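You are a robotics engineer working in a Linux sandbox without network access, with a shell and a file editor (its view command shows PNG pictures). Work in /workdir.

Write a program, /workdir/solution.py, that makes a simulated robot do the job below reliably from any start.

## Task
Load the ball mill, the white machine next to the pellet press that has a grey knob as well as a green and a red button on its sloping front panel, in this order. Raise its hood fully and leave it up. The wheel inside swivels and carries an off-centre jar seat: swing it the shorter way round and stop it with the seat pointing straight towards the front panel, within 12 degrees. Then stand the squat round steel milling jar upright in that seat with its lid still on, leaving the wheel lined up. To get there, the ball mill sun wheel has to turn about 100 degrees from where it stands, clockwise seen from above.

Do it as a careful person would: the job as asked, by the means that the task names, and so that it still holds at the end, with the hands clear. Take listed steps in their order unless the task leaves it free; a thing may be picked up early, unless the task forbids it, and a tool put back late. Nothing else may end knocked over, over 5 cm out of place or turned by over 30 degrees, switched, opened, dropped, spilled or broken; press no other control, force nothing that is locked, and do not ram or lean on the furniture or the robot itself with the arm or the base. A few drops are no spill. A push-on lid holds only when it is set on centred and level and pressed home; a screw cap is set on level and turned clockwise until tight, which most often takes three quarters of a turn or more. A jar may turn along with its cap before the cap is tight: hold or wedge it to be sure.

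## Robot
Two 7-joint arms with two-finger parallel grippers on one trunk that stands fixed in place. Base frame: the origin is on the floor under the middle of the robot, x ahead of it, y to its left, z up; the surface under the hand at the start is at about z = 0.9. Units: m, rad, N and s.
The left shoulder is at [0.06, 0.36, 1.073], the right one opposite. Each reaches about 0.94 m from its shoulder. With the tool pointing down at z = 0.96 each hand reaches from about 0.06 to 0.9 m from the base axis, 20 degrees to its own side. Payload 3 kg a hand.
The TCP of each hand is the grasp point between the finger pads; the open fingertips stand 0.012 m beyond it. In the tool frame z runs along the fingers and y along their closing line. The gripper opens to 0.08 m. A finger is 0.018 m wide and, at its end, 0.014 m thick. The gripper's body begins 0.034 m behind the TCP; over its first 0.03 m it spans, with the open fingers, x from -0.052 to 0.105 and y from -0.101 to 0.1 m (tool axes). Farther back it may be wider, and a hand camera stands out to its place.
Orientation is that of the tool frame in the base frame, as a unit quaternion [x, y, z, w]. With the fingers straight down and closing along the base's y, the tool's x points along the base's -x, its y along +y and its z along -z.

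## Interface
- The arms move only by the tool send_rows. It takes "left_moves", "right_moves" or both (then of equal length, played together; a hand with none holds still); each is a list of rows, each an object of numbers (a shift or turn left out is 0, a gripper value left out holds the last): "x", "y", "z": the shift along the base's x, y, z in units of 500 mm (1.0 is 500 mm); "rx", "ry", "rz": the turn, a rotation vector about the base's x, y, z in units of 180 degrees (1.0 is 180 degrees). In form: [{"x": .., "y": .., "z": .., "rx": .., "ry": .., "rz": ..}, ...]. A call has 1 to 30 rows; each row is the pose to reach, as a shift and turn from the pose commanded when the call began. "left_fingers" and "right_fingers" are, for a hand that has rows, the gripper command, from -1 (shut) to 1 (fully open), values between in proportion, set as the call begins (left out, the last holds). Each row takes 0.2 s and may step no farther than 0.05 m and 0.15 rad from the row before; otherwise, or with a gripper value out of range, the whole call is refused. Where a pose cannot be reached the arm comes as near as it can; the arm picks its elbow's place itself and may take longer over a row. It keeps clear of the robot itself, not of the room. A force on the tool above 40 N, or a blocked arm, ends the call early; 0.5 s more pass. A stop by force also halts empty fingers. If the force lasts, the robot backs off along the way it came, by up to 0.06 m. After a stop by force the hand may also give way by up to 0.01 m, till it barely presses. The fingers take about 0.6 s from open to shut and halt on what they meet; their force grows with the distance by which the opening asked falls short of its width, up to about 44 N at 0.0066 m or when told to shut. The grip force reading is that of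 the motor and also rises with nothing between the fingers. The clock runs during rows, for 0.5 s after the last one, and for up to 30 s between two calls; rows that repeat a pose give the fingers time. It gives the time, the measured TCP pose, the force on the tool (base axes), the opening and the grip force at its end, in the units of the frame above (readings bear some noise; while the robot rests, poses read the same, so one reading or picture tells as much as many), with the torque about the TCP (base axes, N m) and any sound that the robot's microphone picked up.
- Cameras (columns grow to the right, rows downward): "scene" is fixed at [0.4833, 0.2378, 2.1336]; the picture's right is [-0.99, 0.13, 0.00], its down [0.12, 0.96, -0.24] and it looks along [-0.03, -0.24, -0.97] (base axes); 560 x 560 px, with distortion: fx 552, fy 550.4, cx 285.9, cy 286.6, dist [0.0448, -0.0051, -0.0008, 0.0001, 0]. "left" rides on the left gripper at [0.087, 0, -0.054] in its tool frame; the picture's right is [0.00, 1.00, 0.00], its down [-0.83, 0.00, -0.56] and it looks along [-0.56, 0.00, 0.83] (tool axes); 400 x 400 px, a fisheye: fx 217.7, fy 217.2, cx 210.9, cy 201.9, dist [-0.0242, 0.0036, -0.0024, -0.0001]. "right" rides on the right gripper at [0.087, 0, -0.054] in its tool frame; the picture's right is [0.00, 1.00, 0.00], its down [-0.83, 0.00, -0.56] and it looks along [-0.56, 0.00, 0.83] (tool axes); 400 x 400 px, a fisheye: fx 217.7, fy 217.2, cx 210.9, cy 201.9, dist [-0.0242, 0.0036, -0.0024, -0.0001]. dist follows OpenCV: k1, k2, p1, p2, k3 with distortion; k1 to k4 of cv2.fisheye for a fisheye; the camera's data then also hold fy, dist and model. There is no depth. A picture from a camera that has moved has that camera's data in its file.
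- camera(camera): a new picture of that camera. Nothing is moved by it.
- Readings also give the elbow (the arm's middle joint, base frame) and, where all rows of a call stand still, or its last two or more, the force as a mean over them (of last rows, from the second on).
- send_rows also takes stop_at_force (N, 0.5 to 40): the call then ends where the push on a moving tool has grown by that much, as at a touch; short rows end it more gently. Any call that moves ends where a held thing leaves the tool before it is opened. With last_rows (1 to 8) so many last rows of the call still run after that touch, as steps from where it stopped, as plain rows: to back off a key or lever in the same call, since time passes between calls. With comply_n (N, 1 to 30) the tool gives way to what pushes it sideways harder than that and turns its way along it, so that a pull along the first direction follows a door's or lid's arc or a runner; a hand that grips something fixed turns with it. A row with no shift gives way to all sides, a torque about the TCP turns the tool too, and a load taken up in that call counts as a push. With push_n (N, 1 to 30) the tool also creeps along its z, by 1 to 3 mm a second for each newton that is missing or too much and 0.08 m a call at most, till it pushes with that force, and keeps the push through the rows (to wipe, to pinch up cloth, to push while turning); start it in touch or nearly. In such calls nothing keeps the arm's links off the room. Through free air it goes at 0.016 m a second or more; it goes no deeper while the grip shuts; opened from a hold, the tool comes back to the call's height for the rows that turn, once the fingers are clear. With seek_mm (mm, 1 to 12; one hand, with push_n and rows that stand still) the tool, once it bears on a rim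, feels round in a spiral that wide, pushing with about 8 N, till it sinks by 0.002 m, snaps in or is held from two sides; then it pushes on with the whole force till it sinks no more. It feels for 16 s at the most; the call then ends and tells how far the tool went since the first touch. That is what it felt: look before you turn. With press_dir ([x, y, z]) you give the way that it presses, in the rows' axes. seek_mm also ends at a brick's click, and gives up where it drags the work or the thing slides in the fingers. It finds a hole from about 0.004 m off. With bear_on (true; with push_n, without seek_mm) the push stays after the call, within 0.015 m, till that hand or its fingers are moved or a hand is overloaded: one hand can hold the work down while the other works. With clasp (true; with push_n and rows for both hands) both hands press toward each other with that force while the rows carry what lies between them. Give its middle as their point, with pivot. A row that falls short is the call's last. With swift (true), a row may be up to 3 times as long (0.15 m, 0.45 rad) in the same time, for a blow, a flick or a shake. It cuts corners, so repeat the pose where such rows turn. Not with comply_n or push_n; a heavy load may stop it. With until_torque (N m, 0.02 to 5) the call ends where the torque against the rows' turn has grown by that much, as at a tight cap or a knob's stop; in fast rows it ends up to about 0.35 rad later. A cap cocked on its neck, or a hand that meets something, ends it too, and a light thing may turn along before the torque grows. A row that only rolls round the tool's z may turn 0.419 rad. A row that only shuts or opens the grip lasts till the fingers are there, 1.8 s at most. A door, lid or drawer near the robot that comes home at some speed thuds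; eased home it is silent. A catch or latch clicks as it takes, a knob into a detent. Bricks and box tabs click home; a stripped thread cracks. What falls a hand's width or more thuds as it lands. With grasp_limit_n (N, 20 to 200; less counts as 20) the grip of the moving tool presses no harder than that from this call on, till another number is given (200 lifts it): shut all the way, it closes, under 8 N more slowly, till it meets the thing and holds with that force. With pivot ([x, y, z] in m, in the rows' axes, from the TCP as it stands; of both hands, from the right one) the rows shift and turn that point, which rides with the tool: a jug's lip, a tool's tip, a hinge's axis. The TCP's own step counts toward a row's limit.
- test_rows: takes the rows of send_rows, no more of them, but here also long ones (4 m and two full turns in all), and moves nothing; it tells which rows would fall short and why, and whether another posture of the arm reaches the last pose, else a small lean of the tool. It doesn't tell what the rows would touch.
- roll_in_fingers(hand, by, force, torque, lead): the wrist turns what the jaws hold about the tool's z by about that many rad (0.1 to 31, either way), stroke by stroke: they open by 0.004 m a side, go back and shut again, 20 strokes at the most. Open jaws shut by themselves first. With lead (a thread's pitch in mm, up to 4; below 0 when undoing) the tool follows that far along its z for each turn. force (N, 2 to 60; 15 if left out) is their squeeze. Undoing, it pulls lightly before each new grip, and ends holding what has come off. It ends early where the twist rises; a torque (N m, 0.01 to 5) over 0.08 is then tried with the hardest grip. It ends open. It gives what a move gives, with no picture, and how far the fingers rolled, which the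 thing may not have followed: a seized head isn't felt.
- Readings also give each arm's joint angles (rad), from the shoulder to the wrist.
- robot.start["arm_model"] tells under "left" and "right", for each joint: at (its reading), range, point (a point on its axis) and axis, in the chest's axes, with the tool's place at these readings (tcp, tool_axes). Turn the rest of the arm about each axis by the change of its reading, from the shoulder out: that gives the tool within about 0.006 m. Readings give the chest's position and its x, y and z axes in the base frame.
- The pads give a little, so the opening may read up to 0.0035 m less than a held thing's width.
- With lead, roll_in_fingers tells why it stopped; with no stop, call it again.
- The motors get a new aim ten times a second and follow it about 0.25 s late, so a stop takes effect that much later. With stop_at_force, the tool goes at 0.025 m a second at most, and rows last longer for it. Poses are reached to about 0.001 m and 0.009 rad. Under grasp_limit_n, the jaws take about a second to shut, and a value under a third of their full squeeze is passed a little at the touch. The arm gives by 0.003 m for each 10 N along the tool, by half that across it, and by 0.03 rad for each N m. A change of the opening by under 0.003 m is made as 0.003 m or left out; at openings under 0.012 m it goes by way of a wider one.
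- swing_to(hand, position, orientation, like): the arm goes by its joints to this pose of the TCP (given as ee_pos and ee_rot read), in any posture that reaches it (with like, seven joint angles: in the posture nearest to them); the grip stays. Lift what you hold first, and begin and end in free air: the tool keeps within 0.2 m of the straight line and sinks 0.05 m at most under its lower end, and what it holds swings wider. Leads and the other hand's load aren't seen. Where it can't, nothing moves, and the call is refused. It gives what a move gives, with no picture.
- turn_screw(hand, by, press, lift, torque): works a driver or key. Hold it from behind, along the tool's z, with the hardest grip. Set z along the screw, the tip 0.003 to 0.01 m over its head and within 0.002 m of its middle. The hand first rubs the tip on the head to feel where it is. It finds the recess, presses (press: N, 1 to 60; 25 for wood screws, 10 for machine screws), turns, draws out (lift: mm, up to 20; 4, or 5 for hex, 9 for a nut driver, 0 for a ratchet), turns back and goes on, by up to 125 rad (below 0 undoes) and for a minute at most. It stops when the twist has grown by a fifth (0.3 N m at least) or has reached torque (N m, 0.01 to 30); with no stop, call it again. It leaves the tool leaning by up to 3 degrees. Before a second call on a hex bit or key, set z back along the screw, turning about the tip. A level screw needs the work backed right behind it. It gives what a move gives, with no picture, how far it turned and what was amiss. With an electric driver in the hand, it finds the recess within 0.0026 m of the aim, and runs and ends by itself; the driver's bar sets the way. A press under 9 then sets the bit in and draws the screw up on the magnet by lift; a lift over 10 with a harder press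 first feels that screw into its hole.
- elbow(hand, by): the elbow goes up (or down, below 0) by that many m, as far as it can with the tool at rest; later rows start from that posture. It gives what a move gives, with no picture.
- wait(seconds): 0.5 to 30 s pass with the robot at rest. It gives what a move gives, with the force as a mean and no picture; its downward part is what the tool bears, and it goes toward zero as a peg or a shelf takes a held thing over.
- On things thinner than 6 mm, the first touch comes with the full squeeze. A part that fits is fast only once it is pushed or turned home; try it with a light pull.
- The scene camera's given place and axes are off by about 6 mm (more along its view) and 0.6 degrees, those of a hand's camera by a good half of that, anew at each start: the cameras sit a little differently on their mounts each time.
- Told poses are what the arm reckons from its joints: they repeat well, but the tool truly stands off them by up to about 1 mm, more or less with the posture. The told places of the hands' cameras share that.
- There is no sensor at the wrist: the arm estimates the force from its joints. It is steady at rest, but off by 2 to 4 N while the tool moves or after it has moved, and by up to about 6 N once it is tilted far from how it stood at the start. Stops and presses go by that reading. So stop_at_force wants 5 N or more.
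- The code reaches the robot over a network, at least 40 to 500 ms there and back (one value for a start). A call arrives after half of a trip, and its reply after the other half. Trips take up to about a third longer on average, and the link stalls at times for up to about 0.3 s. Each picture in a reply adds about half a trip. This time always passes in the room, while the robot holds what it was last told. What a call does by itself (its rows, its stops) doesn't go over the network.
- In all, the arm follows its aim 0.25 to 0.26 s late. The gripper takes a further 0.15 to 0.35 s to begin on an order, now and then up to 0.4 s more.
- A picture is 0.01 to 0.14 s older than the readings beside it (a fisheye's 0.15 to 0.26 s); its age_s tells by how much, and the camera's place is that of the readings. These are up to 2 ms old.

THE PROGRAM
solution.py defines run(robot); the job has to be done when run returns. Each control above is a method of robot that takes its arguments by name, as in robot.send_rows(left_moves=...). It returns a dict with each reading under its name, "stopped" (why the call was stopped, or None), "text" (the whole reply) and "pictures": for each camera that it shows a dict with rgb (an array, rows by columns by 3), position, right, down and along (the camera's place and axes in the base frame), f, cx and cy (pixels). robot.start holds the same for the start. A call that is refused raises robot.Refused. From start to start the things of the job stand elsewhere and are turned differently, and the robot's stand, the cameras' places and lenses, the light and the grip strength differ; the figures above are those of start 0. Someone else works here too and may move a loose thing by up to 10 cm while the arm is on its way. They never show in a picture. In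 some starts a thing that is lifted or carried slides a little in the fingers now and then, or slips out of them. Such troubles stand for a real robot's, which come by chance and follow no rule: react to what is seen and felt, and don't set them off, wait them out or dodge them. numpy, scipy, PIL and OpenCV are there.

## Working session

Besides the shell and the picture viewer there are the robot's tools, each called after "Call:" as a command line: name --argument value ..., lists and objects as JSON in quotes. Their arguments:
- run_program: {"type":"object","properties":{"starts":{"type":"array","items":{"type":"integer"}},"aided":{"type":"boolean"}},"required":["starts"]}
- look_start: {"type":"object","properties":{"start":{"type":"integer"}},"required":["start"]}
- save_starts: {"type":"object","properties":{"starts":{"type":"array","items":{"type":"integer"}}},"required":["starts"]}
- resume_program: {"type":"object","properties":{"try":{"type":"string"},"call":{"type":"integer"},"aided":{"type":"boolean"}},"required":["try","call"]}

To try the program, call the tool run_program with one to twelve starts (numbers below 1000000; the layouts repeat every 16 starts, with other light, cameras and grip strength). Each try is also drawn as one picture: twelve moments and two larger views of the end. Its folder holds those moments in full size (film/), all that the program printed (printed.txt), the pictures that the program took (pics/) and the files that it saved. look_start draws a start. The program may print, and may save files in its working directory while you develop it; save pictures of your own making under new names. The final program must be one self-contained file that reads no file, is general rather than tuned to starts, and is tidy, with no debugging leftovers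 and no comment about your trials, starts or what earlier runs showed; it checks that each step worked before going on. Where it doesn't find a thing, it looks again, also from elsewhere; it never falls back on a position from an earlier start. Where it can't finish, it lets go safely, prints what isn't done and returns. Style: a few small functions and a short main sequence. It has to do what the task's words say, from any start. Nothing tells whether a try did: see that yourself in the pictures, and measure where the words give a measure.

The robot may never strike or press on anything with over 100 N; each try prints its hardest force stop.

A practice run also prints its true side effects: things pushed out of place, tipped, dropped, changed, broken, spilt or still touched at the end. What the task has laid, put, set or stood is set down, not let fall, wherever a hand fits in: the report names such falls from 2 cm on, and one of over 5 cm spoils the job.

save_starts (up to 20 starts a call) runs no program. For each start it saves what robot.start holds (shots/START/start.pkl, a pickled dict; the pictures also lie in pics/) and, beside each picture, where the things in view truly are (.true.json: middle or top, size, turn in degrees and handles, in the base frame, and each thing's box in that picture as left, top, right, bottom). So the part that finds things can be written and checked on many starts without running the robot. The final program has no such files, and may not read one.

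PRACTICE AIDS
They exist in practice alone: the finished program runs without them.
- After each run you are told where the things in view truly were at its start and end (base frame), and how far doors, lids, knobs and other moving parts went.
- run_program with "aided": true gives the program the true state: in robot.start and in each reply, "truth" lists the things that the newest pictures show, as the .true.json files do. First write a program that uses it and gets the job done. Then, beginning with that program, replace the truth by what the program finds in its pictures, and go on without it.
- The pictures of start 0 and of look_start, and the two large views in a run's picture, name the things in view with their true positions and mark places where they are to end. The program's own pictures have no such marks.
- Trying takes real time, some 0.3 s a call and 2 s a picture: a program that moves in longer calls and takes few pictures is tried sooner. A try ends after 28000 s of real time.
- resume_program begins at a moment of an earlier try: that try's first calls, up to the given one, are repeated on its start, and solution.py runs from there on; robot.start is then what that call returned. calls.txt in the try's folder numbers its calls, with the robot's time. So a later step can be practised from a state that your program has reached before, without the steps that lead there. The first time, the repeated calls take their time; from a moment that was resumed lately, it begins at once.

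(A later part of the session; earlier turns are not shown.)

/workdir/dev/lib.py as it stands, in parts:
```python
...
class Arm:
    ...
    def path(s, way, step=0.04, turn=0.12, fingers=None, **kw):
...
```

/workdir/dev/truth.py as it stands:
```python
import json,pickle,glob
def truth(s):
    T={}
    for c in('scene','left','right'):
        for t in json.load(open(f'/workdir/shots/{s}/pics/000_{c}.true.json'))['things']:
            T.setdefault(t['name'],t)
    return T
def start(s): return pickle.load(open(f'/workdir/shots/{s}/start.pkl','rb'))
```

View /workdir/dev/a.png

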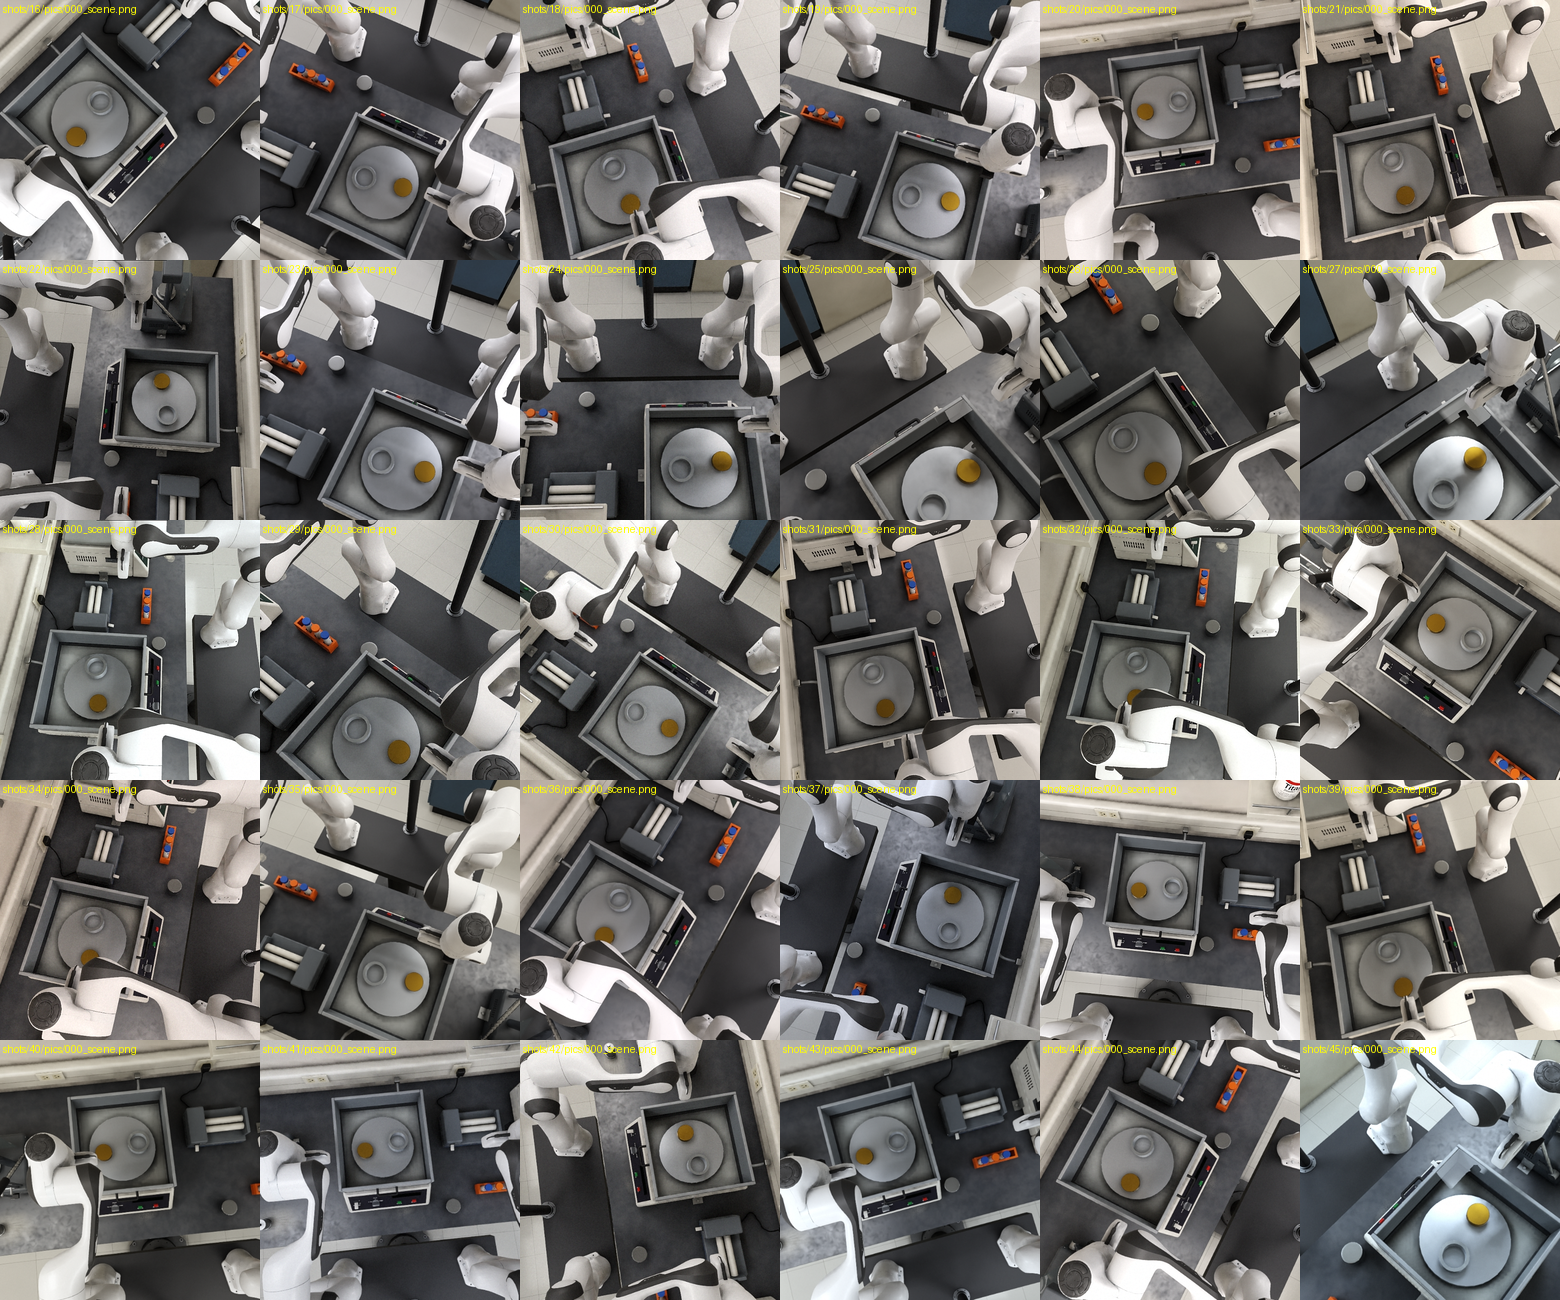

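```bash
cd /workdir; mkdir -p src; cat > src/a_see.py <<'E'
"""Load the ball mill: raise its hood, line the wheel up, stand the milling jar in the seat.

Lengths are in metres and angles in degrees. Things are found by laying their outlines over the pictures.
"""
from typing import NamedTuple

import cv2
import numpy as np
from scipy.optimize import least_squares
from scipy.spatial.transform import Rotation

BENCH = 0.9
UP = np.array([0.0, 0.0, 1.0])

# The mill in its own frame: origin on the floor under the wheel's axis, x from the front panel to the hinge.
WHEEL_RADIUS, WHEEL_TOP = 0.14, 1.09
SEAT_OFFSET, SEAT_BORE, SEAT_RADIUS, SEAT_TOP = 0.07, 0.034, 0.044, 1.13
WEIGHT_OFFSET, WEIGHT_RADIUS, WEIGHT_TOP = 0.08, 0.035, 1.115
CHAMBER_FLOOR = (-0.177, 0.188, 0.177, 1.07)  # front, back, half width, height
HOOD_RIM, HOOD_TOP = (-0.188, 0.198, 0.187, 1.105), (-0.188, 0.198, 0.187, 1.2)
HINGE = np.array([0.208, 0.0, 1.105])
HANDLE = np.array([-0.222, 0.0, 1.15])
HOOD_OPEN = 100.0
HOUSING = [(-0.205, 0.22, 0.2, 1.105), (-0.265, 0.22, 0.2, 1.045), (-0.285, 0.22, 0.2, 0.98)]

# The jar, measured from the middle of its foot.
JAR_RADIUS, LID_RADIUS, LID_UNDERSIDE, JAR_HEIGHT = 0.032, 0.035, 0.053, 0.07


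class Trouble(Exception):
    """The job cannot go on."""


# ---------------------------------------------------------------- geometry

def turn(axis, angle):
    return Rotation.from_euler(axis, angle, degrees=True).as_matrix()


def tool(yaw, pitch=90.0, roll=0.0):
    """Tool axes with the fingers `pitch` below level; with no roll the camera is on the robot's side."""
    return turn('z', yaw) @ turn('y', pitch - 90) @ turn('z', roll) @ np.diag([-1.0, 1.0, -1.0])


def dashes(points):
    """An outline is an array of short dashes, each a point on an edge and one just beside it."""
    return np.stack([points, points + 0.01 * np.gradient(points, axis=0, edge_order=2)], axis=1)


def circle(centre, radius, count=48, span=(0, 360)):
    a = np.radians(np.linspace(*span, count))
    return dashes(np.asarray(centre) + radius * np.stack([np.cos(a), np.sin(a), 0 * a], axis=1))


def rectangle(front, back, half, z):
    corners = np.array([[front, -half, z], [front, half, z], [back, half, z], [back, -half, z]])
    return np.vstack([dashes(np.linspace(corners[i - 1], corners[i], 26)[1:-1]) for i in range(4)])


class Mill(NamedTuple):
    x: float
    y: float
    yaw: float
    wheel: float  # how far the seat points anticlockwise of the front panel

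    def place(self, points):
        return np.asarray(points) @ turn('z', self.yaw).T + [self.x, self.y, 0]

    def local(self, points):
        return (np.asarray(points) - [self.x, self.y, 0]) @ turn('z', self.yaw)

    def on_wheel(self, points):
        return self.place(np.asarray(points) @ turn('z', self.wheel).T)

    def on_hood(self, points, angle):
        return self.place(HINGE + (np.asarray(points) - HINGE) @ turn('y', angle).T)

    def seat(self, z):
        return self.on_wheel([-SEAT_OFFSET, 0, z])

    def outline(self):
        seat = [-SEAT_OFFSET, 0, SEAT_TOP]
        wheel = [circle([0, 0, WHEEL_TOP], WHEEL_RADIUS, 72), circle(seat, SEAT_BORE), circle(seat, SEAT_RADIUS),
                 circle([WEIGHT_OFFSET, 0, WEIGHT_TOP], WEIGHT_RADIUS)]
        return np.vstack([self.on_wheel(np.vstack(wheel)), self.place(rectangle(*CHAMBER_FLOOR))])


def grid(centre, reach, step):
    """Points of a level square round `centre`."""
    a = np.arange(-reach, reach + step / 2, step)
    return centre + np.stack(np.meshgrid(a, a, [0.0]), axis=-1).reshape(-1, 3)


# ---------------------------------------------------------------- vision

def remount(picture, error):
    """The picture with its camera shifted and turned by `error` (six numbers, camera axes)."""
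    axes = np.array([picture['right'], picture['down'], picture['along']])
    right, down, along = Rotation.from_rotvec(error[3:]).as_matrix() @ axes
    return dict(picture, position=picture['position'] + error[:3] @ axes, right=right, down=down, along=along)


def project(picture, points):
    """Pixels of base frame points, as column + 1j * row."""
    q = (points - picture['position']) @ np.array([picture['right'], picture['down'], picture['along']]).T
    side, depth, k = q[..., 0] + 1j * q[..., 1], q[..., 2], picture['dist']
    if picture['model'] == 'fisheye':
        angle = np.arctan2(abs(side), depth)
        p = side / (abs(side) + 1e-12) * angle * np.polyval([*k[::-1], 1], angle ** 2)
    else:
        p = side / depth
        p = p * np.polyval([k[4], k[1], k[0], 1], abs(p) ** 2)
    return picture['f'] * p.real + picture['cx'] + 1j * (picture['fy'] * p.imag + picture['cy'])


def trace(picture, outline):
    """Pixels of an outline, its unit normals there, and which of them the camera can see."""
    ends = project(picture, outline)
    pixels, along = ends[..., 0], ends[..., 1] - ends[..., 0]
    height, width = picture['rgb'].shape[:2]
    seen = (pixels.real > 4) & (pixels.real < width - 5) & (pixels.imag > 4) & (pixels.imag < height - 5)
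    if picture['model'] == 'fisheye':  # the lens's dark rim and the gripper's body hide the rest
        off = (pixels - picture['cx'] - 1j * picture['cy']) / picture['f']
        seen &= (abs(off) < 0.98) & (off.imag < 0.68 - 0.2 * off.real ** 2)
    return pixels, 1j * along / (abs(along) + 1e-12), seen


def sample(image, pixels):
    return image[np.clip(np.rint(pixels.imag).astype(int), 0, image.shape[0] - 1),
                 np.clip(np.rint(pixels.real).astype(int), 0, image.shape[1] - 1)]


def agreement(picture, outlines):
    """For each outline, how much of it lies on edges that run its way: 1 for all, about 0 for none."""
    image = cv2.GaussianBlur(picture['rgb'].astype(np.float32), (0, 0), 1.0)
    slope = (cv2.Sobel(image, -1, 1, 0) + 1j * cv2.Sobel(image, -1, 0, 1)) / 8
    field = (slope ** 2).sum(2) / ((abs(slope) ** 2).sum(2) + 12)
    scores = []
    for start in range(0, len(outlines), 2000):
        pixels, normals, seen = trace(picture, np.asarray(outlines[start:start + 2000]))
        scores.append(((sample(field, pixels) / (normals ** 2 + 1e-12)).real * seen).mean(1))
    return np.concatenate(scores)


def best_match(picture, candidates, outline_of):
    scores = agreement(picture, [outline_of(candidate) for candidate in candidates])
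    return candidates[scores.argmax()], scores.max()


def nearest_edges(picture, outline, reach):
    """The strongest edge within `reach` pixels of each dash, the dash's normal, and whether there is one."""
    pixels, normals, seen = trace(picture, outline)
    image = cv2.GaussianBlur(picture['rgb'].astype(np.float32), (0, 0), 0.7)
    offsets = np.arange(-reach - 1, reach + 1.01, 0.25)
    profile = 0
    for aside in (-1.5j, 0, 1.5j):
        at = (pixels[:, None] + normals[:, None] * (offsets + aside)).astype(np.complex64)
        profile = profile + cv2.remap(image, at.real.copy(), at.imag.copy(), cv2.INTER_CUBIC) / 3
    contrast = np.linalg.norm(profile[:, 4:] - profile[:, :-4], axis=2)
    peak = contrast.argmax(1)
    found = seen & (peak > 0) & (peak < contrast.shape[1] - 1) & (contrast.max(1) > 4)
    return pixels + normals * offsets[peak + 2], normals, found


def refine(pictures, outline_of, guess, spread, calibrate=False):
    """Fit an outline's parameters, and if asked the camera's mounting error, to the pictures' edges."""
    count = len(guess)
    guess, spread = np.r_[guess, np.zeros(6)], np.r_[spread, [0.003] * 3, [0.005] * 3]
    free = count + 6 * calibrate

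    def unpack(steps):
        values = guess + spread * np.r_[steps, np.zeros(len(guess) - free)]
        return values[:count], values[count:]

    def misfit(steps):
        values, error = unpack(steps)
        points = outline_of(values)[:, 0]
        return np.concatenate([((project(remount(picture, error), points) - at) / normals).real[found]
                               for picture, (at, normals, found) in zip(pictures, edges)] + [0.3 * steps])

    steps = np.zeros(free)
    for reach in (6, 4, 3, 2, 2):
        values, error = unpack(steps)
        edges = [nearest_edges(remount(picture, error), outline_of(values), reach) for picture in pictures]
        steps = least_squares(misfit, steps, loss='soft_l1', f_scale=0.5).x
    return unpack(steps)


def spot_mill(picture, near, reach):
    """The mill with its wheel within `reach` of `near`, or None."""
    spots = grid(np.array([*near, WHEEL_TOP]), reach, 0.005)
    rim = circle([0, 0, 0], WHEEL_RADIUS)
    (x, y, _), _ = best_match(picture, spots, lambda spot: rim + spot)
    mills = [Mill(x, y, yaw, wheel) for yaw in range(-40, 41) for wheel in range(-180, 180, 2)]
    mill, _ = best_match(picture, [Mill(x, y, 0, wheel) for wheel in range(-180, 180, 2)], Mill.outline)
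    mill, _ = best_match(picture, [Mill(x, y, yaw, mill.wheel - yaw) for yaw in range(-40, 41)], Mill.outline)
    return mill, agreement(picture, [mill.outline()])[0]


def lid_outline(foot):
    return circle([foot[0], foot[1], BENCH + JAR_HEIGHT], LID_RADIUS, 40)
E
sed -i '/mills = \[Mill/d' src/a_see.py
cat > dev/t1.py <<'E'
import sys,time; sys.path[:0]=['/workdir/src','/workdir/dev']
from a_see import *
from truth import *
np.set_printoptions(precision=3,suppress=True,linewidth=200)
for s in range(56):
    st=start(s); T=truth(s); pic=st['pictures']['scene']; W=np.array(T['ball mill sun wheel']['pivot']); J=np.array(truth(s%16)['milling jar']['centre'])
    t=time.time(); m,sc=spot_mill(pic,(0.65,0.1),0.35); t1=time.time()-t
    spots=grid(np.array([0.45,-0.1,0.9]),0.45,0.004); l=m.local(spots)
    spots=spots[(l[:,0]>-0.42)&(l[:,0]<0.1)&((l[:,0]<-0.3)|(abs(l[:,1])>0.22))]
    lid=lid_outline([0,0]); S=agreement(pic,lid+(spots-[0,0,0.9])[:,None,None])
    i=S.argmax(); far=np.linalg.norm(spots-spots[i],axis=1)>0.02; j=np.where(far,S,-1).argmax()
    print(s,'mill err',np.array([m.x-W[0],m.y-W[1]]),m.yaw,m.wheel,'%.2f'%sc,'| jar',(spots[i]-J)[:2],'%.2f'%S[i],'2nd',m.local(spots[j])[:2],'%.2f'%S[j],'t %.1f %.1f'%(t1,time.time()-t-t1))
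E
python3 dev/t1.py
```

```text
0 mill err [0.    0.005] 0 98 0.71 | jar [-0.006  0.001] 0.97 2nd [-0.226 -0.473] 0.46 t 0.5 0.2
1 mill err [-0.005  0.005] 0 100 0.78 | jar [-0.005  0.   ] 0.98 2nd [-0.097 -0.677] 0.55 t 0.4 0.2
2 mill err [-0.005 -0.01 ] -1 101 0.59 | jar [-0.01  -0.011] 0.95 2nd [-0.22  -0.502] 0.43 t 0.4 0.1
3 mill err [0.    0.005] 0 100 0.73 | jar [-0.006  0.007] 0.96 2nd [-0.23  -0.493] 0.43 t 0.4 0.2
4 mill err [0.01  0.015] 0 100 0.82 | jar [0.01  0.016] 0.97 2nd [ 0.06  -0.599] 0.46 t 0.4 0.2
5 mill err [-0.005  0.005] 0 102 0.78 | jar [-0.003  0.01 ] 0.97 2nd [-0.283 -0.411] 0.57 t 0.4 0.2
6 mill err [ 0.015 -0.01 ] 0 100 0.83 | jar [ 0.013 -0.014] 0.82 2nd [-0.129 -0.536] 0.52 t 0.4 0.2
7 mill err [-0.005  0.01 ] 1 -77 0.74 | jar [-0.002  0.003] 0.97 2nd [-0.052 -0.653] 0.54 t 0.4 0.1
8 mill err [0.01 0.  ] -1 103 0.56 | jar [ 0.016 -0.001] 0.93 2nd [-0.224 -0.594] 0.45 t 0.4 0.2
9 mill err [0. 0.] 2 96 0.79 | jar [-0.004  0.004] 0.98 2nd [-0.248 -0.458] 0.44 t 0.4 0.2
10 mill err [ 0.005 -0.005] 1 101 0.79 | jar [ 0.006 -0.004] 0.96 2nd [ 0.091 -0.573] 0.51 t 0.4 0.1
11 mill err [ 0.    -0.005] 0 100 0.77 | jar [-0.002 -0.006] 0.97 2nd [-0.152 -0.421] 0.51 t 0.4 0.2
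12 mill err [-0.015 -0.015] 2 -82 0.69 | jar [-0.017 -0.01 ] 0.97 2nd [-0.257  0.246] 0.37 t 0.4 0.2
13 mill err [-0.01  0.01] 2 98 0.80 | jar [-0.012  0.012] 0.96 2nd [-0.202 -0.407] 0.51 t 0.4 0.2
14 mill err [ 0.    -0.015] -3 103 0.72 | jar [-0.008 -0.019] 0.95 2nd [-0.198 -0.508] 0.44 t 0.4 0.2
15 mill err [0.005 0.   ] 0 -84 0.77 | jar [0.008 0.004] 0.97 2nd [-0.045 -0.45 ] 0.43 t 0.4 0.2
16 mill err [0.    0.005] 1 101 0.85 | jar [ 0.006 -0.003] 0.96 2nd [-0.223 -0.501] 0.44 t 0.4 0.2
17 mill err [-0.005 -0.01 ] 2 96 0.71 | jar [-0.005  0.   ] 0.97 2nd [-0.308 -0.54 ] 0.51 t 0.4 0.2
18 mill err [-0.01   0.005] -1 103 0.62 | jar [-0.01   0.005] 0.97 2nd [-0.215 -0.501] 0.45 t 0.4 0.2
19 mill err [0.    0.005] 4 98 0.79 | jar [0.006 0.007] 0.98 2nd [-0.175 -0.691] 0.55 t 0.4 0.2
20 mill err [0.01 0.  ] 0 100 0.79 | jar [0.006 0.004] 0.95 2nd [0.06 0.22] 0.47 t 0.4 0.2
21 mill err [0.005 0.02 ] 4 98 0.62 | jar [0.005 0.018] 0.93 2nd [-0.3   -0.378] 0.46 t 0.4 0.2
22 mill err [ 0.   -0.02] 0 100 0.75 | jar [ 0.001 -0.018] 0.97 2nd [-0.15  -0.446] 0.48 t 0.4 0.2
23 mill err [-0.005  0.01 ] 2 98 0.75 | jar [-0.006  0.011] 0.99 2nd [-0.237 -0.566] 0.47 t 0.4 0.2
24 mill err [0.005 0.015] 3 97 0.74 | jar [0.004 0.015] 0.98 2nd [-0.204 -0.587] 0.43 t 0.4 0.2
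25 mill err [-0.005  0.   ] 6 92 0.53 | jar [-0.008  0.   ] 0.97 2nd [-0.211  0.241] 0.39 t 0.4 0.2
26 mill err [0.01 0.01] -1 101 0.72 | jar [0.01  0.016] 0.98 2nd [-0.215 -0.546] 0.43 t 0.4 0.2
27 mill err [-0.005 -0.005] 5 95 0.63 | jar [-0.01  -0.006] 0.99 2nd [-0.34   0.049] 0.30 t 0.4 0.2
28 mill err [-0.005  0.   ] 0 100 0.67 | jar [-0.009 -0.002] 0.97 2nd [-0.183 -0.398] 0.43 t 0.4 0.1
29 mill err [0.005 0.01 ] 1 99 0.56 | jar [0.004 0.008] 0.59 2nd [-0.197 -0.555] 0.49 t 0.4 0.2
30 mill err [0.01  0.005] 4 96 0.78 | jar [0.012 0.005] 0.97 2nd [ 0.055 -0.558] 0.42 t 0.4 0.1
31 mill err [-0.005 -0.01 ] 0 100 0.75 | jar [-0.012 -0.012] 0.97 2nd [-0.223 -0.44 ] 0.39 t 0.4 0.2
32 mill err [ 0.    -0.005] 0 98 0.53 | jar [-0.006 -0.011] 0.95 2nd [-0.226 -0.475] 0.45 t 0.4 0.1
33 mill err [-0.005 -0.01 ] -1 101 0.77 | jar [-0.009 -0.012] 0.97 2nd [-0.286 -0.423] 0.43 t 0.4 0.1
34 mill err [0.01 0.01] 0 -76 0.54 | jar [0.014 0.009] 0.94 2nd [-0.232 -0.494] 0.43 t 0.4 0.2
35 mill err [0.01 0.  ] -3 101 0.72 | jar [0.006 0.007] 0.98 2nd [-0.198 -0.663] 0.56 t 0.4 0.2
36 mill err [0.01  0.005] 1 101 0.52 | jar [0.006 0.008] 0.97 2nd [ 0.049 -0.654] 0.43 t 0.4 0.2
37 mill err [0.    0.005] 0 100 0.77 | jar [0.005 0.006] 0.97 2nd [-0.264 -0.407] 0.45 t 0.4 0.2
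38 mill err [0.005 0.01 ] 0 100 0.82 | jar [0.009 0.01 ] 0.96 2nd [-0.139 -0.42 ] 0.52 t 0.4 0.2
39 mill err [0.01  0.005] -2 -74 0.56 | jar [0.01  0.003] 0.96 2nd [ 0.075 -0.647] 0.52 t 0.4 0.2
40 mill err [-0.01   0.005] 0 96 0.64 | jar [-0.004 -0.001] 0.94 2nd [ 0.066 -0.559] 0.43 t 0.4 0.2
41 mill err [0.   0.01] 0 100 0.77 | jar [-0.004  0.012] 0.96 2nd [-0.004 -0.524] 0.58 t 0.4 0.2
42 mill err [-0.01  0.  ] 0 98 0.73 | jar [-0.01  0.  ] 0.95 2nd [-0.176 -0.608] 0.49 t 0.4 0.2
43 mill err [0.    0.005] 0 100 0.74 | jar [-0.002  0.006] 0.95 2nd [-0.152 -0.419] 0.50 t 0.4 0.2
44 mill err [ 0.005 -0.015] 3 101 0.67 | jar [ 0.003 -0.01 ] 0.95 2nd [-0.023  0.275] 0.48 t 0.4 0.2
45 mill err [-0.005  0.005] -3 103 0.69 | jar [-0.012  0.004] 0.97 2nd [-0.308  0.199] 0.32 t 0.4 0.2
46 mill err [-0.01   0.015] -2 102 0.76 | jar [-0.008  0.013] 0.97 2nd [ 0.032 -0.414] 0.45 t 0.4 0.2
47 mill err [-0.015  0.   ] 0 100 0.80 | jar [-0.016 -0.004] 0.98 2nd [-0.229 -0.466] 0.44 t 0.4 0.1
48 mill err [ 0.005 -0.005] 0 102 0.78 | jar [ 0.006 -0.007] 0.97 2nd [-0.223 -0.499] 0.47 t 0.4 0.2
49 mill err [0.    0.005] 3 97 0.77 | jar [-0.001  0.008] 0.96 2nd [-0.323 -0.545] 0.44 t 0.4 0.2
50 mill err [ 0.005 -0.01 ] 0 102 0.75 | jar [ 0.01  -0.011] 0.96 2nd [0.053 0.23 ] 0.41 t 0.4 0.2
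51 mill err [ 0.005 -0.005] 4 98 0.61 | jar [0.002 0.003] 0.96 2nd [-0.266 -0.494] 0.46 t 0.4 0.2
52 mill err [-0.005 -0.005] 0 98 0.69 | jar [-0.002  0.004] 0.92 2nd [-0.217 -0.479] 0.36 t 0.4 0.1
53 mill err [0.005 0.01 ] 1 99 0.75 | jar [0.005 0.006] 0.93 2nd [ 0.013 -0.572] 0.43 t 0.4 0.2
54 mill err [-0.005 -0.005] 6 94 0.66 | jar [-0.003 -0.01 ] 0.97 2nd [-0.408  0.066] 0.39 t 0.4 0.2
55 mill err [ 0.01 -0.01] 1 99 0.73 | jar [ 0.014 -0.009] 0.96 2nd [ 0.082 -0.556] 0.43 t 0.4 0.1
```

```bash
cd /workdir; python3 - <<'E'
s=open('src/a_see.py').read()
s=s[:s.index('def spot_mill')]
s=s.replace("for reach in (6, 4, 3, 2, 2):","for reach in (8, 6, 4, 3, 2, 2):")
s+='''def colours(picture, points):
    return sample(picture['rgb'], project(picture, points)).astype(float)


def spot_wheel(picture, mill):
    """The mill with its wheel turned as the brass counterweight opposite the seat shows, or None."""
    weight = grid(np.array([WEIGHT_OFFSET, 0, WEIGHT_TOP]), 0.03, 0.005)
    mills = [mill._replace(wheel=angle) for angle in range(-180, 180)]
    red, green, blue = colours(picture, np.array([m.on_wheel(weight) for m in mills])).transpose(2, 0, 1)
    brass = (np.minimum(red, green) > 1.5 * blue + 10).mean(1)
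    return mills[brass.argmax()] if brass.max() > 0.4 else None


def spot_mill(picture, near, reach):
    """The mill with its wheel's axis within `reach` of `near`, or None."""
    rim = circle([0, 0, WHEEL_TOP], WHEEL_RADIUS)
    (x, y, _), score = best_match(picture, grid(np.array([*near, 0]), reach, 0.004), lambda spot: rim + spot)
    yaw, _ = best_match(picture, range(-40, 41), lambda a: Mill(x, y, a, 0).place(rectangle(*CHAMBER_FLOOR)))
    return spot_wheel(picture, Mill(x, y, yaw, 0)) if score > 0.4 else None


def spot_jar(picture, mill, near, reach):
    """The foot of the jar that stands on the bench within `reach` of `near`, or None."""
    spots = grid(np.array([*near[:2], BENCH]), reach, min(0.004, reach / 15))
    spots = spots[mill.distance(spots) > JAR_RADIUS / 2]
    lid = circle(JAR_HEIGHT * UP, LID_RADIUS, 40)
    foot, score = best_match(picture, spots, lambda spot: lid + spot)
    if score < 0.68:
        return None
    (x, y), _ = refine([picture], lambda xy: lid + [*xy, BENCH], foot[:2], [0.005, 0.005])
    return np.array([x, y, BENCH])


def spot_clutter(picture, near):
    """Where coloured things, such as the rack of tubes, stand round `near`."""
    points = grid(np.array([*near[:2], BENCH + 0.09]), 0.2, 0.008)
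    rgb = colours(picture, points)
    return points[rgb.max(1) > 2 * rgb.min(1) + 25]
'''
s=s.replace('''    def outline(self):
''','''    def distance(self, points):
        """How far the points are from the housing."""
        p = self.local(points)
        return np.min([np.linalg.norm(p - np.clip(p, [front, -half, 0], [back, half, top]), axis=-1)
                       for front, back, half, top in HOUSING], axis=0)

    def outline(self):
''')
open('src/a_see.py','w').write(s)
E
cat > src/b_act.py <<'E'


# ---------------------------------------------------------------- arms

class Arm:
    """One arm with its gripper and camera."""

    def __init__(self, robot, side):
        self.robot, self.side, self.reply = robot, side, robot.start
        self.outward = 1 if side == 'left' else -1
        self.shoulder = np.add(robot.start['chest position'], robot.start['arm_model'][side]['point'][1])
        self.camera_error = np.zeros(6)

    def read(self, name):
        return np.array(self.reply[f'{self.side}_{name}'])

    @property
    def position(self):
        return self.read('ee_pos')

    @property
    def axes(self):
        return Rotation.from_quat(self.read('ee_rot')).as_matrix()

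    def heading(self, position):
        away = position - self.shoulder
        return np.degrees(np.arctan2(away[1], away[0]))

    def reaches(self, position, pitch=90.0):
        wrist = position + tool(self.heading(position), pitch) @ WRIST
        return np.linalg.norm(wrist - self.shoulder) < ARM_LENGTH

    def within_reach(self, position):
        """The position, drawn in towards the shoulder as far as a hand that points down needs."""
        while not self.reaches(position):
            position = position - turn('z', self.heading(position)) @ [0.005, 0, 0]
        return position

    def follow(self, poses, fingers=None, **options):
        """Play one row for each (position, axes); True if nothing stopped the arm."""
        rows = [np.r_[(position - self.position) / 0.5, Rotation.from_matrix(axes @ self.axes.T).as_rotvec() / np.pi]
                for position, axes in poses]
        options[f'{self.side}_moves'] = [dict(zip(('x', 'y', 'z', 'rx', 'ry', 'rz'), row.tolist())) for row in rows]
        if fingers is not None:
            options[f'{self.side}_fingers'] = 2 * fingers / FULL_OPENING - 1
        self.reply = self.robot.send_rows(**options)
        if self.reply['stopped']:
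            print(self.reply['stopped'])
        return not self.reply['stopped']

    def try_move(self, position, axes=None, step=0.04, **options):
        """Go straight to a pose; True if nothing stopped the arm."""
        axes = self.axes if axes is None else axes
        for _ in range(6):
            shift, spin = position - self.position, Rotation.from_matrix(axes @ self.axes.T).as_rotvec()
            count = int(max(np.linalg.norm(shift) / step, np.linalg.norm(spin) / 0.12)) + 1
            poses = [(self.position + shift * part, Rotation.from_rotvec(spin * part).as_matrix() @ self.axes)
                     for part in np.arange(1, count + 1)[:25] / count]
            if not self.follow(poses, **options):
                return False
            if count == len(poses):
                return True
        return False

    def move(self, position, axes=None, **options):
        if not self.try_move(position, axes, **options):
            raise Trouble(f'the {self.side} arm was stopped on its way')

    def rise(self, height, **options):
        self.move(self.within_reach(np.r_[self.position[:2], max(height, self.position[2])]), **options)

    def grip(self, opening, **options):
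        """Drive the fingers to `opening` and return the width at which they stop."""
        self.follow([(self.position, self.axes)] * 4, fingers=opening, **options)
        return self.read('gripper_width')

    def raw_picture(self):
        self.reply = self.robot.wait(seconds=0.5)
        return self.robot.camera(camera=self.side)['pictures'][self.side]

    def look(self):
        return remount(self.raw_picture(), self.camera_error)

    def look_down(self, position, turned=0.0):
        position = self.within_reach(position)
        self.move(position, tool(self.heading(position) + turned), fingers=FULL_OPENING)
        return self.look()

    def park(self):
        """Lift the hand and draw it back to its own side, out of the scene camera's way."""
        spot = self.shoulder + [0.25, 0.18 * self.outward, 0.33]
        self.rise(spot[2] - 0.04 if self.reaches(self.position * [1, 1, 0] + spot[2] * UP) else VIEW_HEIGHT)
        self.move(spot, tool(0), fingers=FULL_OPENING)


def pictures_of(robot, arm, spots):
    """The scene camera's picture, then the hand camera's from each spot, for as long as more are wanted."""
    yield robot.camera(camera='scene')['pictures']['scene']
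    for spot in spots:
        yield arm.look_down(np.array(spot))


# ---------------------------------------------------------------- finding the mill

def find_mill(robot, arm):
    for picture in pictures_of(robot, arm, [(0.45, 0.2, 1.42), (0.45, 0.0, 1.42), (0.55, 0.1, 1.36)]):
        mill = spot_mill(picture, (0.65, 0.1), 0.35)
        if mill:
            arm.move(mill.place([-0.2, 0, 1.36]), tool(0))
            mill = spot_mill(arm.look_down(mill.place([-0.085, 0, 1.26])), mill[:2], 0.05)
        if mill:
            return survey(arm, mill, 1.26)
    raise Trouble('the ball mill was not found')


def survey(arm, mill, height=VIEW_HEIGHT):
    """Measure the mill with the hand turned three ways, which also calibrates the hand's camera."""
    spot = arm.within_reach(mill.place([-0.085, 0, height]))
    for turns in ((75, -75, 0), (-50, 50, 15)):
        pictures = []
        for turned in turns:
            arm.move(spot, tool(arm.heading(spot) + turned), fingers=FULL_OPENING)
            pictures.append(arm.raw_picture())
        guess = spot_wheel(remount(pictures[-1], arm.camera_error), mill) or mill
        values, error = refine(pictures, lambda v: Mill(*v).outline(), guess, [0.01, 0.01, 3, 6], calibrate=True)
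        found = Mill(*values)
        if min(agreement(remount(picture, error), [found.outline()])[0] for picture in pictures) > 0.35:
            arm.camera_error = error
            return found
    raise Trouble('the wheel could not be measured')


# ---------------------------------------------------------------- the hood

def hood_angle(arm, mill):
    """How far the hood is open, seen from in front of the space that it sweeps."""
    arm.move(mill.place([-0.26, 0, 1.36]), tool(mill.yaw, 35), fingers=0)
    box = np.vstack([rectangle(*HOOD_RIM), rectangle(*HOOD_TOP)])
    angle, score = best_match(arm.look(), np.arange(0, HOOD_OPEN + 4, 0.5), lambda a: mill.on_hood(box, a))
    print(f'hood at {angle:.1f} degrees {score:.2f}')
    return angle


def lift_by_handle(arm, mill, start):
    """Take the hood by its bar and lift it to where it balances, or as near to that as the arm reaches."""
    def pitch(angle):
        return 35 - 20 * angle / HOOD_BALANCED

    def pose(angle, back=0.0):
        axes = tool(mill.yaw, pitch(angle), -90)
        return mill.on_hood(HANDLE, angle) - back * axes[:, 2], axes

    arm.move(*pose(start, 0.07), fingers=0.04)
    if arm.try_move(*pose(start), step=0.01) and 0.005 < arm.grip(0, grasp_limit_n=20) < 0.015:
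        end = max(a for a in range(HOOD_BALANCED + 1) if arm.reaches(pose(a)[0], pitch(a)))
        arm.follow([pose(a) for a in np.linspace(start, end, 31)[1:]])
    arm.grip(0.035)
    arm.move(arm.position - 0.07 * arm.axes[:, 2], step=0.02)


def push_hood(arm, mill, start):
    """The handle goes out of reach, so ease the hood to its stop with the fingertips on its side's rim."""
    rim = np.array([0.0, HOOD_RIM[2] - 0.004, HOOD_RIM[3]])

    def pose(angle):
        axes = tool(mill.yaw, 20)
        return mill.on_hood(rim, angle) - 0.018 * axes[:, 2], axes

    arm.move(*pose(start - 12), fingers=0)
    arm.move(*pose(start - 4), step=0.01)
    arm.follow([pose(a) for a in np.linspace(start - 4, HOOD_OPEN + 0.5, 31)[1:]])
    arm.move(arm.position - 0.05 * arm.axes[:, 2])


def raise_hood(arm, mill):
    for _ in range(6):
        angle = hood_angle(arm, mill)
        if angle > HOOD_OPEN - 2.5:
            return
        (lift_by_handle if angle < 50 else push_hood)(arm, mill, angle)
    raise Trouble('the hood would not go all the way up')


# ---------------------------------------------------------------- the wheel

def swing_wheel(arm, mill):
    """Put the fingertips into the seat and lead it round to the front by the shorter way."""
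    def pose(angle, height=SEAT_TOP - 0.004):
        return mill._replace(wheel=angle).seat(height), tool(mill.yaw - 10, 75)

    start = (mill.wheel + 180) % 360 - 180
    arm.move(*pose(start, SEAT_TOP + 0.04), fingers=0.028)
    if arm.try_move(*pose(start), step=0.005, stop_at_force=8):
        play = 4 * np.sign(start)
        arm.follow([pose(a) for a in np.linspace(start, -play, 26)[1:]] + [pose(-play)] * 2 + [pose(0)])
    arm.rise(VIEW_HEIGHT, step=0.02)


def line_up_wheel(arm, mill):
    for _ in range(4):
        swing_wheel(arm, mill)
        mill = survey(arm, mill)
        print(f'seat {mill.wheel:.1f} degrees off the front')
        if abs(mill.wheel) < 5:
            return mill
    raise Trouble('the wheel would not line up')


# ---------------------------------------------------------------- the jar

def find_jar(robot, arm, mill):
    """The jar's foot and the clutter round it."""
    middle = mill.place([-0.1, -0.25, 0])
    spots = [mill.place([x, y, 1.3]) for x, y in ((-0.25, -0.3), (-0.2, -0.45), (-0.3, -0.1), (-0.1, -0.3))]
    for picture in pictures_of(robot, arm, spots):
        jar = spot_jar(picture, mill, middle, 0.36)
        if jar is not None:
            return jar, spot_clutter(picture, jar)
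    raise Trouble('the jar was not found standing on the bench')


def clearance(arm, foot, yaw, mill, clutter):
    """The least gap round the hand and wrist when they hold a jar at `foot`."""
    grasp = foot + GRIP_HEIGHT * UP
    balls = np.vstack([grasp + HAND_BALLS[:, :3] @ tool(yaw).T,
                       grasp + WRIST_BALLS[:, :3] * [1, arm.outward, 1] @ tool(arm.heading(foot)).T])
    gaps = mill.distance(balls)
    if len(clutter):
        offsets = balls[:, None] - clutter
        offsets[..., 2] = np.maximum(offsets[..., 2] - 0.035, 0)
        gaps = np.minimum(gaps, np.linalg.norm(offsets, axis=2).min(1))
    return (gaps - np.r_[HAND_BALLS[:, 3], WRIST_BALLS[:, 3]]).min()


def best_grasp(arm, foot, mill, clutter):
    """The gap and the hand's yaw for the roomiest grasp at `foot`; plenty of room counts as 0.03."""
    if not arm.reaches(foot + 0.17 * UP):
        return -1.0, 0.0
    yaws = arm.heading(foot) + np.array(sorted(range(-100, 101, 5), key=abs))
    gaps = [min(clearance(arm, foot, yaw, mill, clutter), 0.03) for yaw in yaws]
    return max(gaps), yaws[np.argmax(gaps)]


def choose_arm(arms, jar, mill, clutter):
    """An arm that can take the jar, if possible one that also reaches the seat."""
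    def merit(arm):
        gap, _ = best_grasp(arm, jar, mill, clutter)
        return gap > 0.002, arm.reaches(mill.seat(CARRY_HEIGHT)), min(gap, 0.012)
    return max(arms, key=merit)


def holds_jar(arm):
    return abs(arm.read('gripper_width') - 2 * JAR_RADIUS + 0.0005) < 0.0035


def pick_jar(arm, jar, mill):
    """Take the jar by its body, just under the lid, and lift it; False if it was not where it had been."""
    picture = arm.look_down(jar * [1, 1, 0] + (VIEW_HEIGHT + 0.03) * UP)
    jar = spot_jar(picture, mill, jar, 0.14)
    if jar is None:
        return False
    gap, yaw = best_grasp(arm, jar, mill, spot_clutter(picture, jar))
    print('grasp', arm.side, jar, gap, yaw)
    if gap < 0:
        return False
    arm.move(arm.within_reach(jar + 0.27 * UP), tool(yaw))
    arm.move(jar + 0.15 * UP)
    jar = spot_jar(arm.look(), mill, jar, 0.02)
    print('close', jar)
    if jar is None:
        return False
    arm.move(jar + 0.11 * UP, tool(yaw))
    if not arm.try_move(jar + GRIP_HEIGHT * UP, tool(yaw), step=0.004, stop_at_force=8):
        return False
    arm.grip(0, grasp_limit_n=200)
    if not holds_jar(arm):
        arm.grip(FULL_OPENING)
        return False
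    return (arm.try_move(jar + 0.17 * UP, step=0.015)
            and arm.try_move(arm.within_reach(jar * [1, 1, 0] + CARRY_HEIGHT * UP), step=0.02) and holds_jar(arm))


def set_aside(arm, other, mill, clutter):
    """Stand the jar on the bench in front of the mill, where the other arm can take it."""
    spots = [mill.place([-0.345, y, BENCH]) for y in np.arange(-0.3, -0.1, 0.02)]
    foot = max(spots, key=lambda spot: min(best_grasp(a, spot, mill, clutter)[0] for a in (arm, other)))
    axes = tool(best_grasp(arm, foot, mill, clutter)[1])
    if arm.try_move(foot * [1, 1, 0] + CARRY_HEIGHT * UP, axes, step=0.02) and arm.try_move(foot + 0.07 * UP, step=0.02):
        arm.try_move(foot + (GRIP_HEIGHT - 0.001) * UP, axes, step=0.002, stop_at_force=12)
    arm.grip(FULL_OPENING)


def seat_jar(arm, mill):
    seat = mill.seat(CARRY_HEIGHT)
    axes = tool(arm.heading(seat))
    if not arm.try_move(seat, axes, step=0.02):
        return False
    arm.move(seat, axes)
    arm.look()
    arm.move(mill.seat(SEAT_TOP + GRIP_HEIGHT + 0.004), axes, step=0.004)
    arm.look()
    ok = arm.try_move(mill.seat(SEAT_TOP + FINGERTIP + 0.0015), axes, step=0.0015, stop_at_force=8)
    arm.look()
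    if ok:
        arm.grip(FULL_OPENING)
    return ok


def load_jar(robot, arms, mill):
    left, right = arms
    surveyed = {left: mill}
    for _ in range(6):
        left.park()
        jar, clutter = find_jar(robot, right, mill)
        arm = choose_arm(arms, jar, mill, clutter)
        if arm not in surveyed:
            surveyed[arm] = survey(arm, mill)
        mill = surveyed[arm]
        if pick_jar(arm, jar, mill):
            if not arm.reaches(mill.seat(CARRY_HEIGHT)):
                set_aside(arm, left if arm is right else right, mill, clutter)
            elif seat_jar(arm, mill):
                arm.rise(VIEW_HEIGHT + 0.04, step=0.02)
                arm.look()
                arm.park()
                return
        arm.park()
    raise Trouble('the jar could not be stood in the seat')


def run(robot):
    arms = left, right = Arm(robot, 'left'), Arm(robot, 'right')
    try:
        for arm in arms:
            arm.park()
        mill = find_mill(robot, left)
        print(mill, left.camera_error)
        raise_hood(left, mill)
        mill = line_up_wheel(left, mill)
        print(mill, left.camera_error)
        load_jar(robot, arms, mill)
    except (Trouble, robot.Refused) as trouble:
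        print('Not done:', trouble)
E
python3 - <<'E'
s=open('/workdir/src/a_see.py').read()
s=s.replace('''

class Trouble''','''
# The robot in tool axes. Balls (x, y, z, radius) stand for the hand, and for the wrist of a left arm.
FULL_OPENING, FINGERTIP = 0.08, 0.012
WRIST, ARM_LENGTH = np.array([0.088, 0.0, -0.207]), 0.71
HAND_BALLS = np.array([(0, y, z, 0.03) for y in np.linspace(-0.075, 0.075, 7) for z in (-0.062, -0.09)]
                      + [(0, 0.045, 0, 0.012), (0, -0.045, 0, 0.012), (-0.033, 0, -0.06, 0.02),
                         (-0.033, 0, -0.08, 0.02), (0.087, 0, -0.058, 0.025), (0, 0, -0.14, 0.047)])
WRIST_BALLS = np.array([(0.088, 0, -0.207, 0.06), (0.088, -0.075, -0.207, 0.06), (0.19, 0, -0.25, 0.065)])

GRIP_HEIGHT = 0.0445  # the pads end just under the lid, which overhangs them
CARRY_HEIGHT = SEAT_TOP + GRIP_HEIGHT + 0.015
VIEW_HEIGHT = 1.2


class Trouble''',1).replace("HOOD_OPEN = 100.0","HOOD_BALANCED, HOOD_OPEN = 74, 100")
open('/workdir/src/a_see.py','w').write(s)
E
cat > src/z_log.py <<'E'


_run = run
class _Spy:
    def __init__(s, robot):
        s.r, s.start, s.Refused, s.log = robot, robot.start, robot.Refused, []
    def __getattr__(s, name):
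        def call(**kw):
            out = getattr(s.r, name)(**kw)
            rec = {k: v for k, v in out.items() if k != 'pictures'}
            rec['call'], rec['kw'] = name, kw
            s.log.append(rec)
            return out
        return call
def run(robot):
    import pickle, builtins
    np.set_printoptions(precision=4, suppress=True, linewidth=200)
    spy = _Spy(robot); lines = []
    globals()['print'] = lambda *a: lines.append(f'[{len(spy.log)}] ' + ' '.join(map(str, a)))
    try: _run(spy)
    finally:
        pickle.dump(spy.log, open('log.pkl', 'wb'))
        open('notes.txt', 'w').write('\n'.join(lines) + '\n')
E
cat > mk.sh <<'E'
#!/bin/sh
cd /workdir
if [ "$1" = final ]; then cat src/a_see.py src/b_act.py > solution.py; else cat src/a_see.py src/b_act.py src/z_log.py > solution.py; fi
python3 -c "import ast;ast.parse(open('solution.py').read())"
E
chmod +x mk.sh; ./mk.sh; python3 - <<'E'
import sys; sys.path[:0]=['/workdir','/workdir/dev']
from solution import *
from truth import *
class R: pass
for s in range(16):
    r=R(); r.start=start(s); pic=r.start['pictures']['scene']; W=truth(s)['ball mill sun wheel']['pivot']; J=np.array(truth(s)['milling jar']['centre']); J[2]=0.9
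    m=spot_mill(pic,(0.65,0.1),0.35); mill=Mill(W[0],W[1],0,0); arms=[Arm(r,'left'),Arm(r,'right')]
    j=spot_jar(pic,m,m.place([-0.1,-0.25,0]),0.36); c=spot_clutter(pic,j)
    print(s,np.round(m,3),np.round(j-J,3),len(c),choose_arm(arms,J,mill,c).side,[(np.round(best_grasp(a,J,mill,c),3),bool(a.reaches(mill.seat(CARRY_HEIGHT)))) for a in arms])
E
```

```text
0 [ 0.608  0.138  0.    99.   ] [-0.005  0.003  0.   ] 56 left [(array([ 3.0000e-02, -6.6063e+01]), True), (array([3.0000e-02, 5.7053e+01]), True)]
1 [ 0.604  0.134  1.    99.   ] [-0.003  0.     0.   ] 56 left [(array([ 3.0000e-02, -8.8908e+01]), True), (array([3.0000e-02, 5.0589e+01]), True)]
2 [ 0.604  0.122  0.    98.   ] [-0.01  -0.012  0.   ] 74 left [(array([ 3.0000e-02, -6.6931e+01]), True), (array([3.0000e-02, 5.3013e+01]), True)]
3 [ 0.708  0.238  2.    98.   ] [-0.005  0.007  0.   ] 49 left [(array([ 3.0000e-02, -5.4641e+01]), True), (array([3.0000e-02, 5.7962e+01]), False)]
4 [  0.62    0.146   0.    101.   ] [0.011 0.016 0.   ] 56 left [(array([ 3.0000e-02, -6.5871e+01]), True), (array([3.000e-02, 6.297e+01]), True)]
5 [6.56e-01 8.60e-02 0.00e+00 9.90e+01] [-0.003  0.011  0.   ] 47 left [(array([ 3.0000e-02, -9.0403e+01]), True), (array([3.0000e-02, 4.1102e+01]), True)]
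6 [7.24e-01 7.00e-02 0.00e+00 1.00e+02] [ 0.015 -0.012  0.   ] 53 right [(array([-1.9000e-02,  4.9116e+01]), True), (array([9.000e-03, 7.229e+01]), False)]
7 [  0.604   0.138   1.    101.   ] [-0.001  0.004  0.   ] 55 left [(array([ 3.000e-02, -6.928e+01]), True), (array([ 0.03 , -1.699]), True)]
8 [ 0.672  0.182 -1.    97.   ] [ 0.015 -0.001  0.   ] 74 left [(array([ 3.0000e-02, -6.4646e+01]), True), (array([0.03 , 1.155]), False)]
9 [6.6e-01 7.8e-02 3.0e+00 9.4e+01] [-0.003  0.003  0.   ] 51 left [(array([ 3.0000e-02, -6.3052e+01]), True), (array([3.0000e-02, 4.3413e+01]), True)]
10 [ 0.616  0.126  1.    98.   ] [ 0.008 -0.002  0.   ] 58 left [(array([ 3.0000e-02, -6.8713e+01]), True), (array([ 0.03 , -2.658]), True)]
11 [  0.66    0.178   0.    101.   ] [-0.002 -0.006  0.   ] 47 right [(array([-8.0000e-03,  5.0358e+01]), True), (array([1.0000e-02, 6.6811e+01]), False)]
12 [ 6.4e-01  7.0e-02 -1.0e+00  1.0e+02] [-0.015 -0.012  0.   ] 57 right [(array([6.0000e-03, 4.2272e+01]), True), (array([1.2000e-02, 5.2828e+01]), True)]
13 [ 0.596  0.142  0.    98.   ] [-0.011  0.011  0.   ] 57 right [(array([6.0000e-03, 4.0449e+01]), True), (array([1.3000e-02, 5.3589e+01]), True)]
14 [6.6e-01 1.8e-02 1.0e+00 9.8e+01] [-0.006 -0.017  0.   ] 66 left [(array([ 3.0000e-02, -6.6277e+01]), True), (array([0.03 , 7.047]), True)]
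15 [6.68e-01 8.20e-02 0.00e+00 1.00e+02] [0.009 0.002 0.   ] 10 left [(array([ 3.0000e-02, -6.2727e+01]), True), (array([ 0.03 , 24.718]), True)]
```

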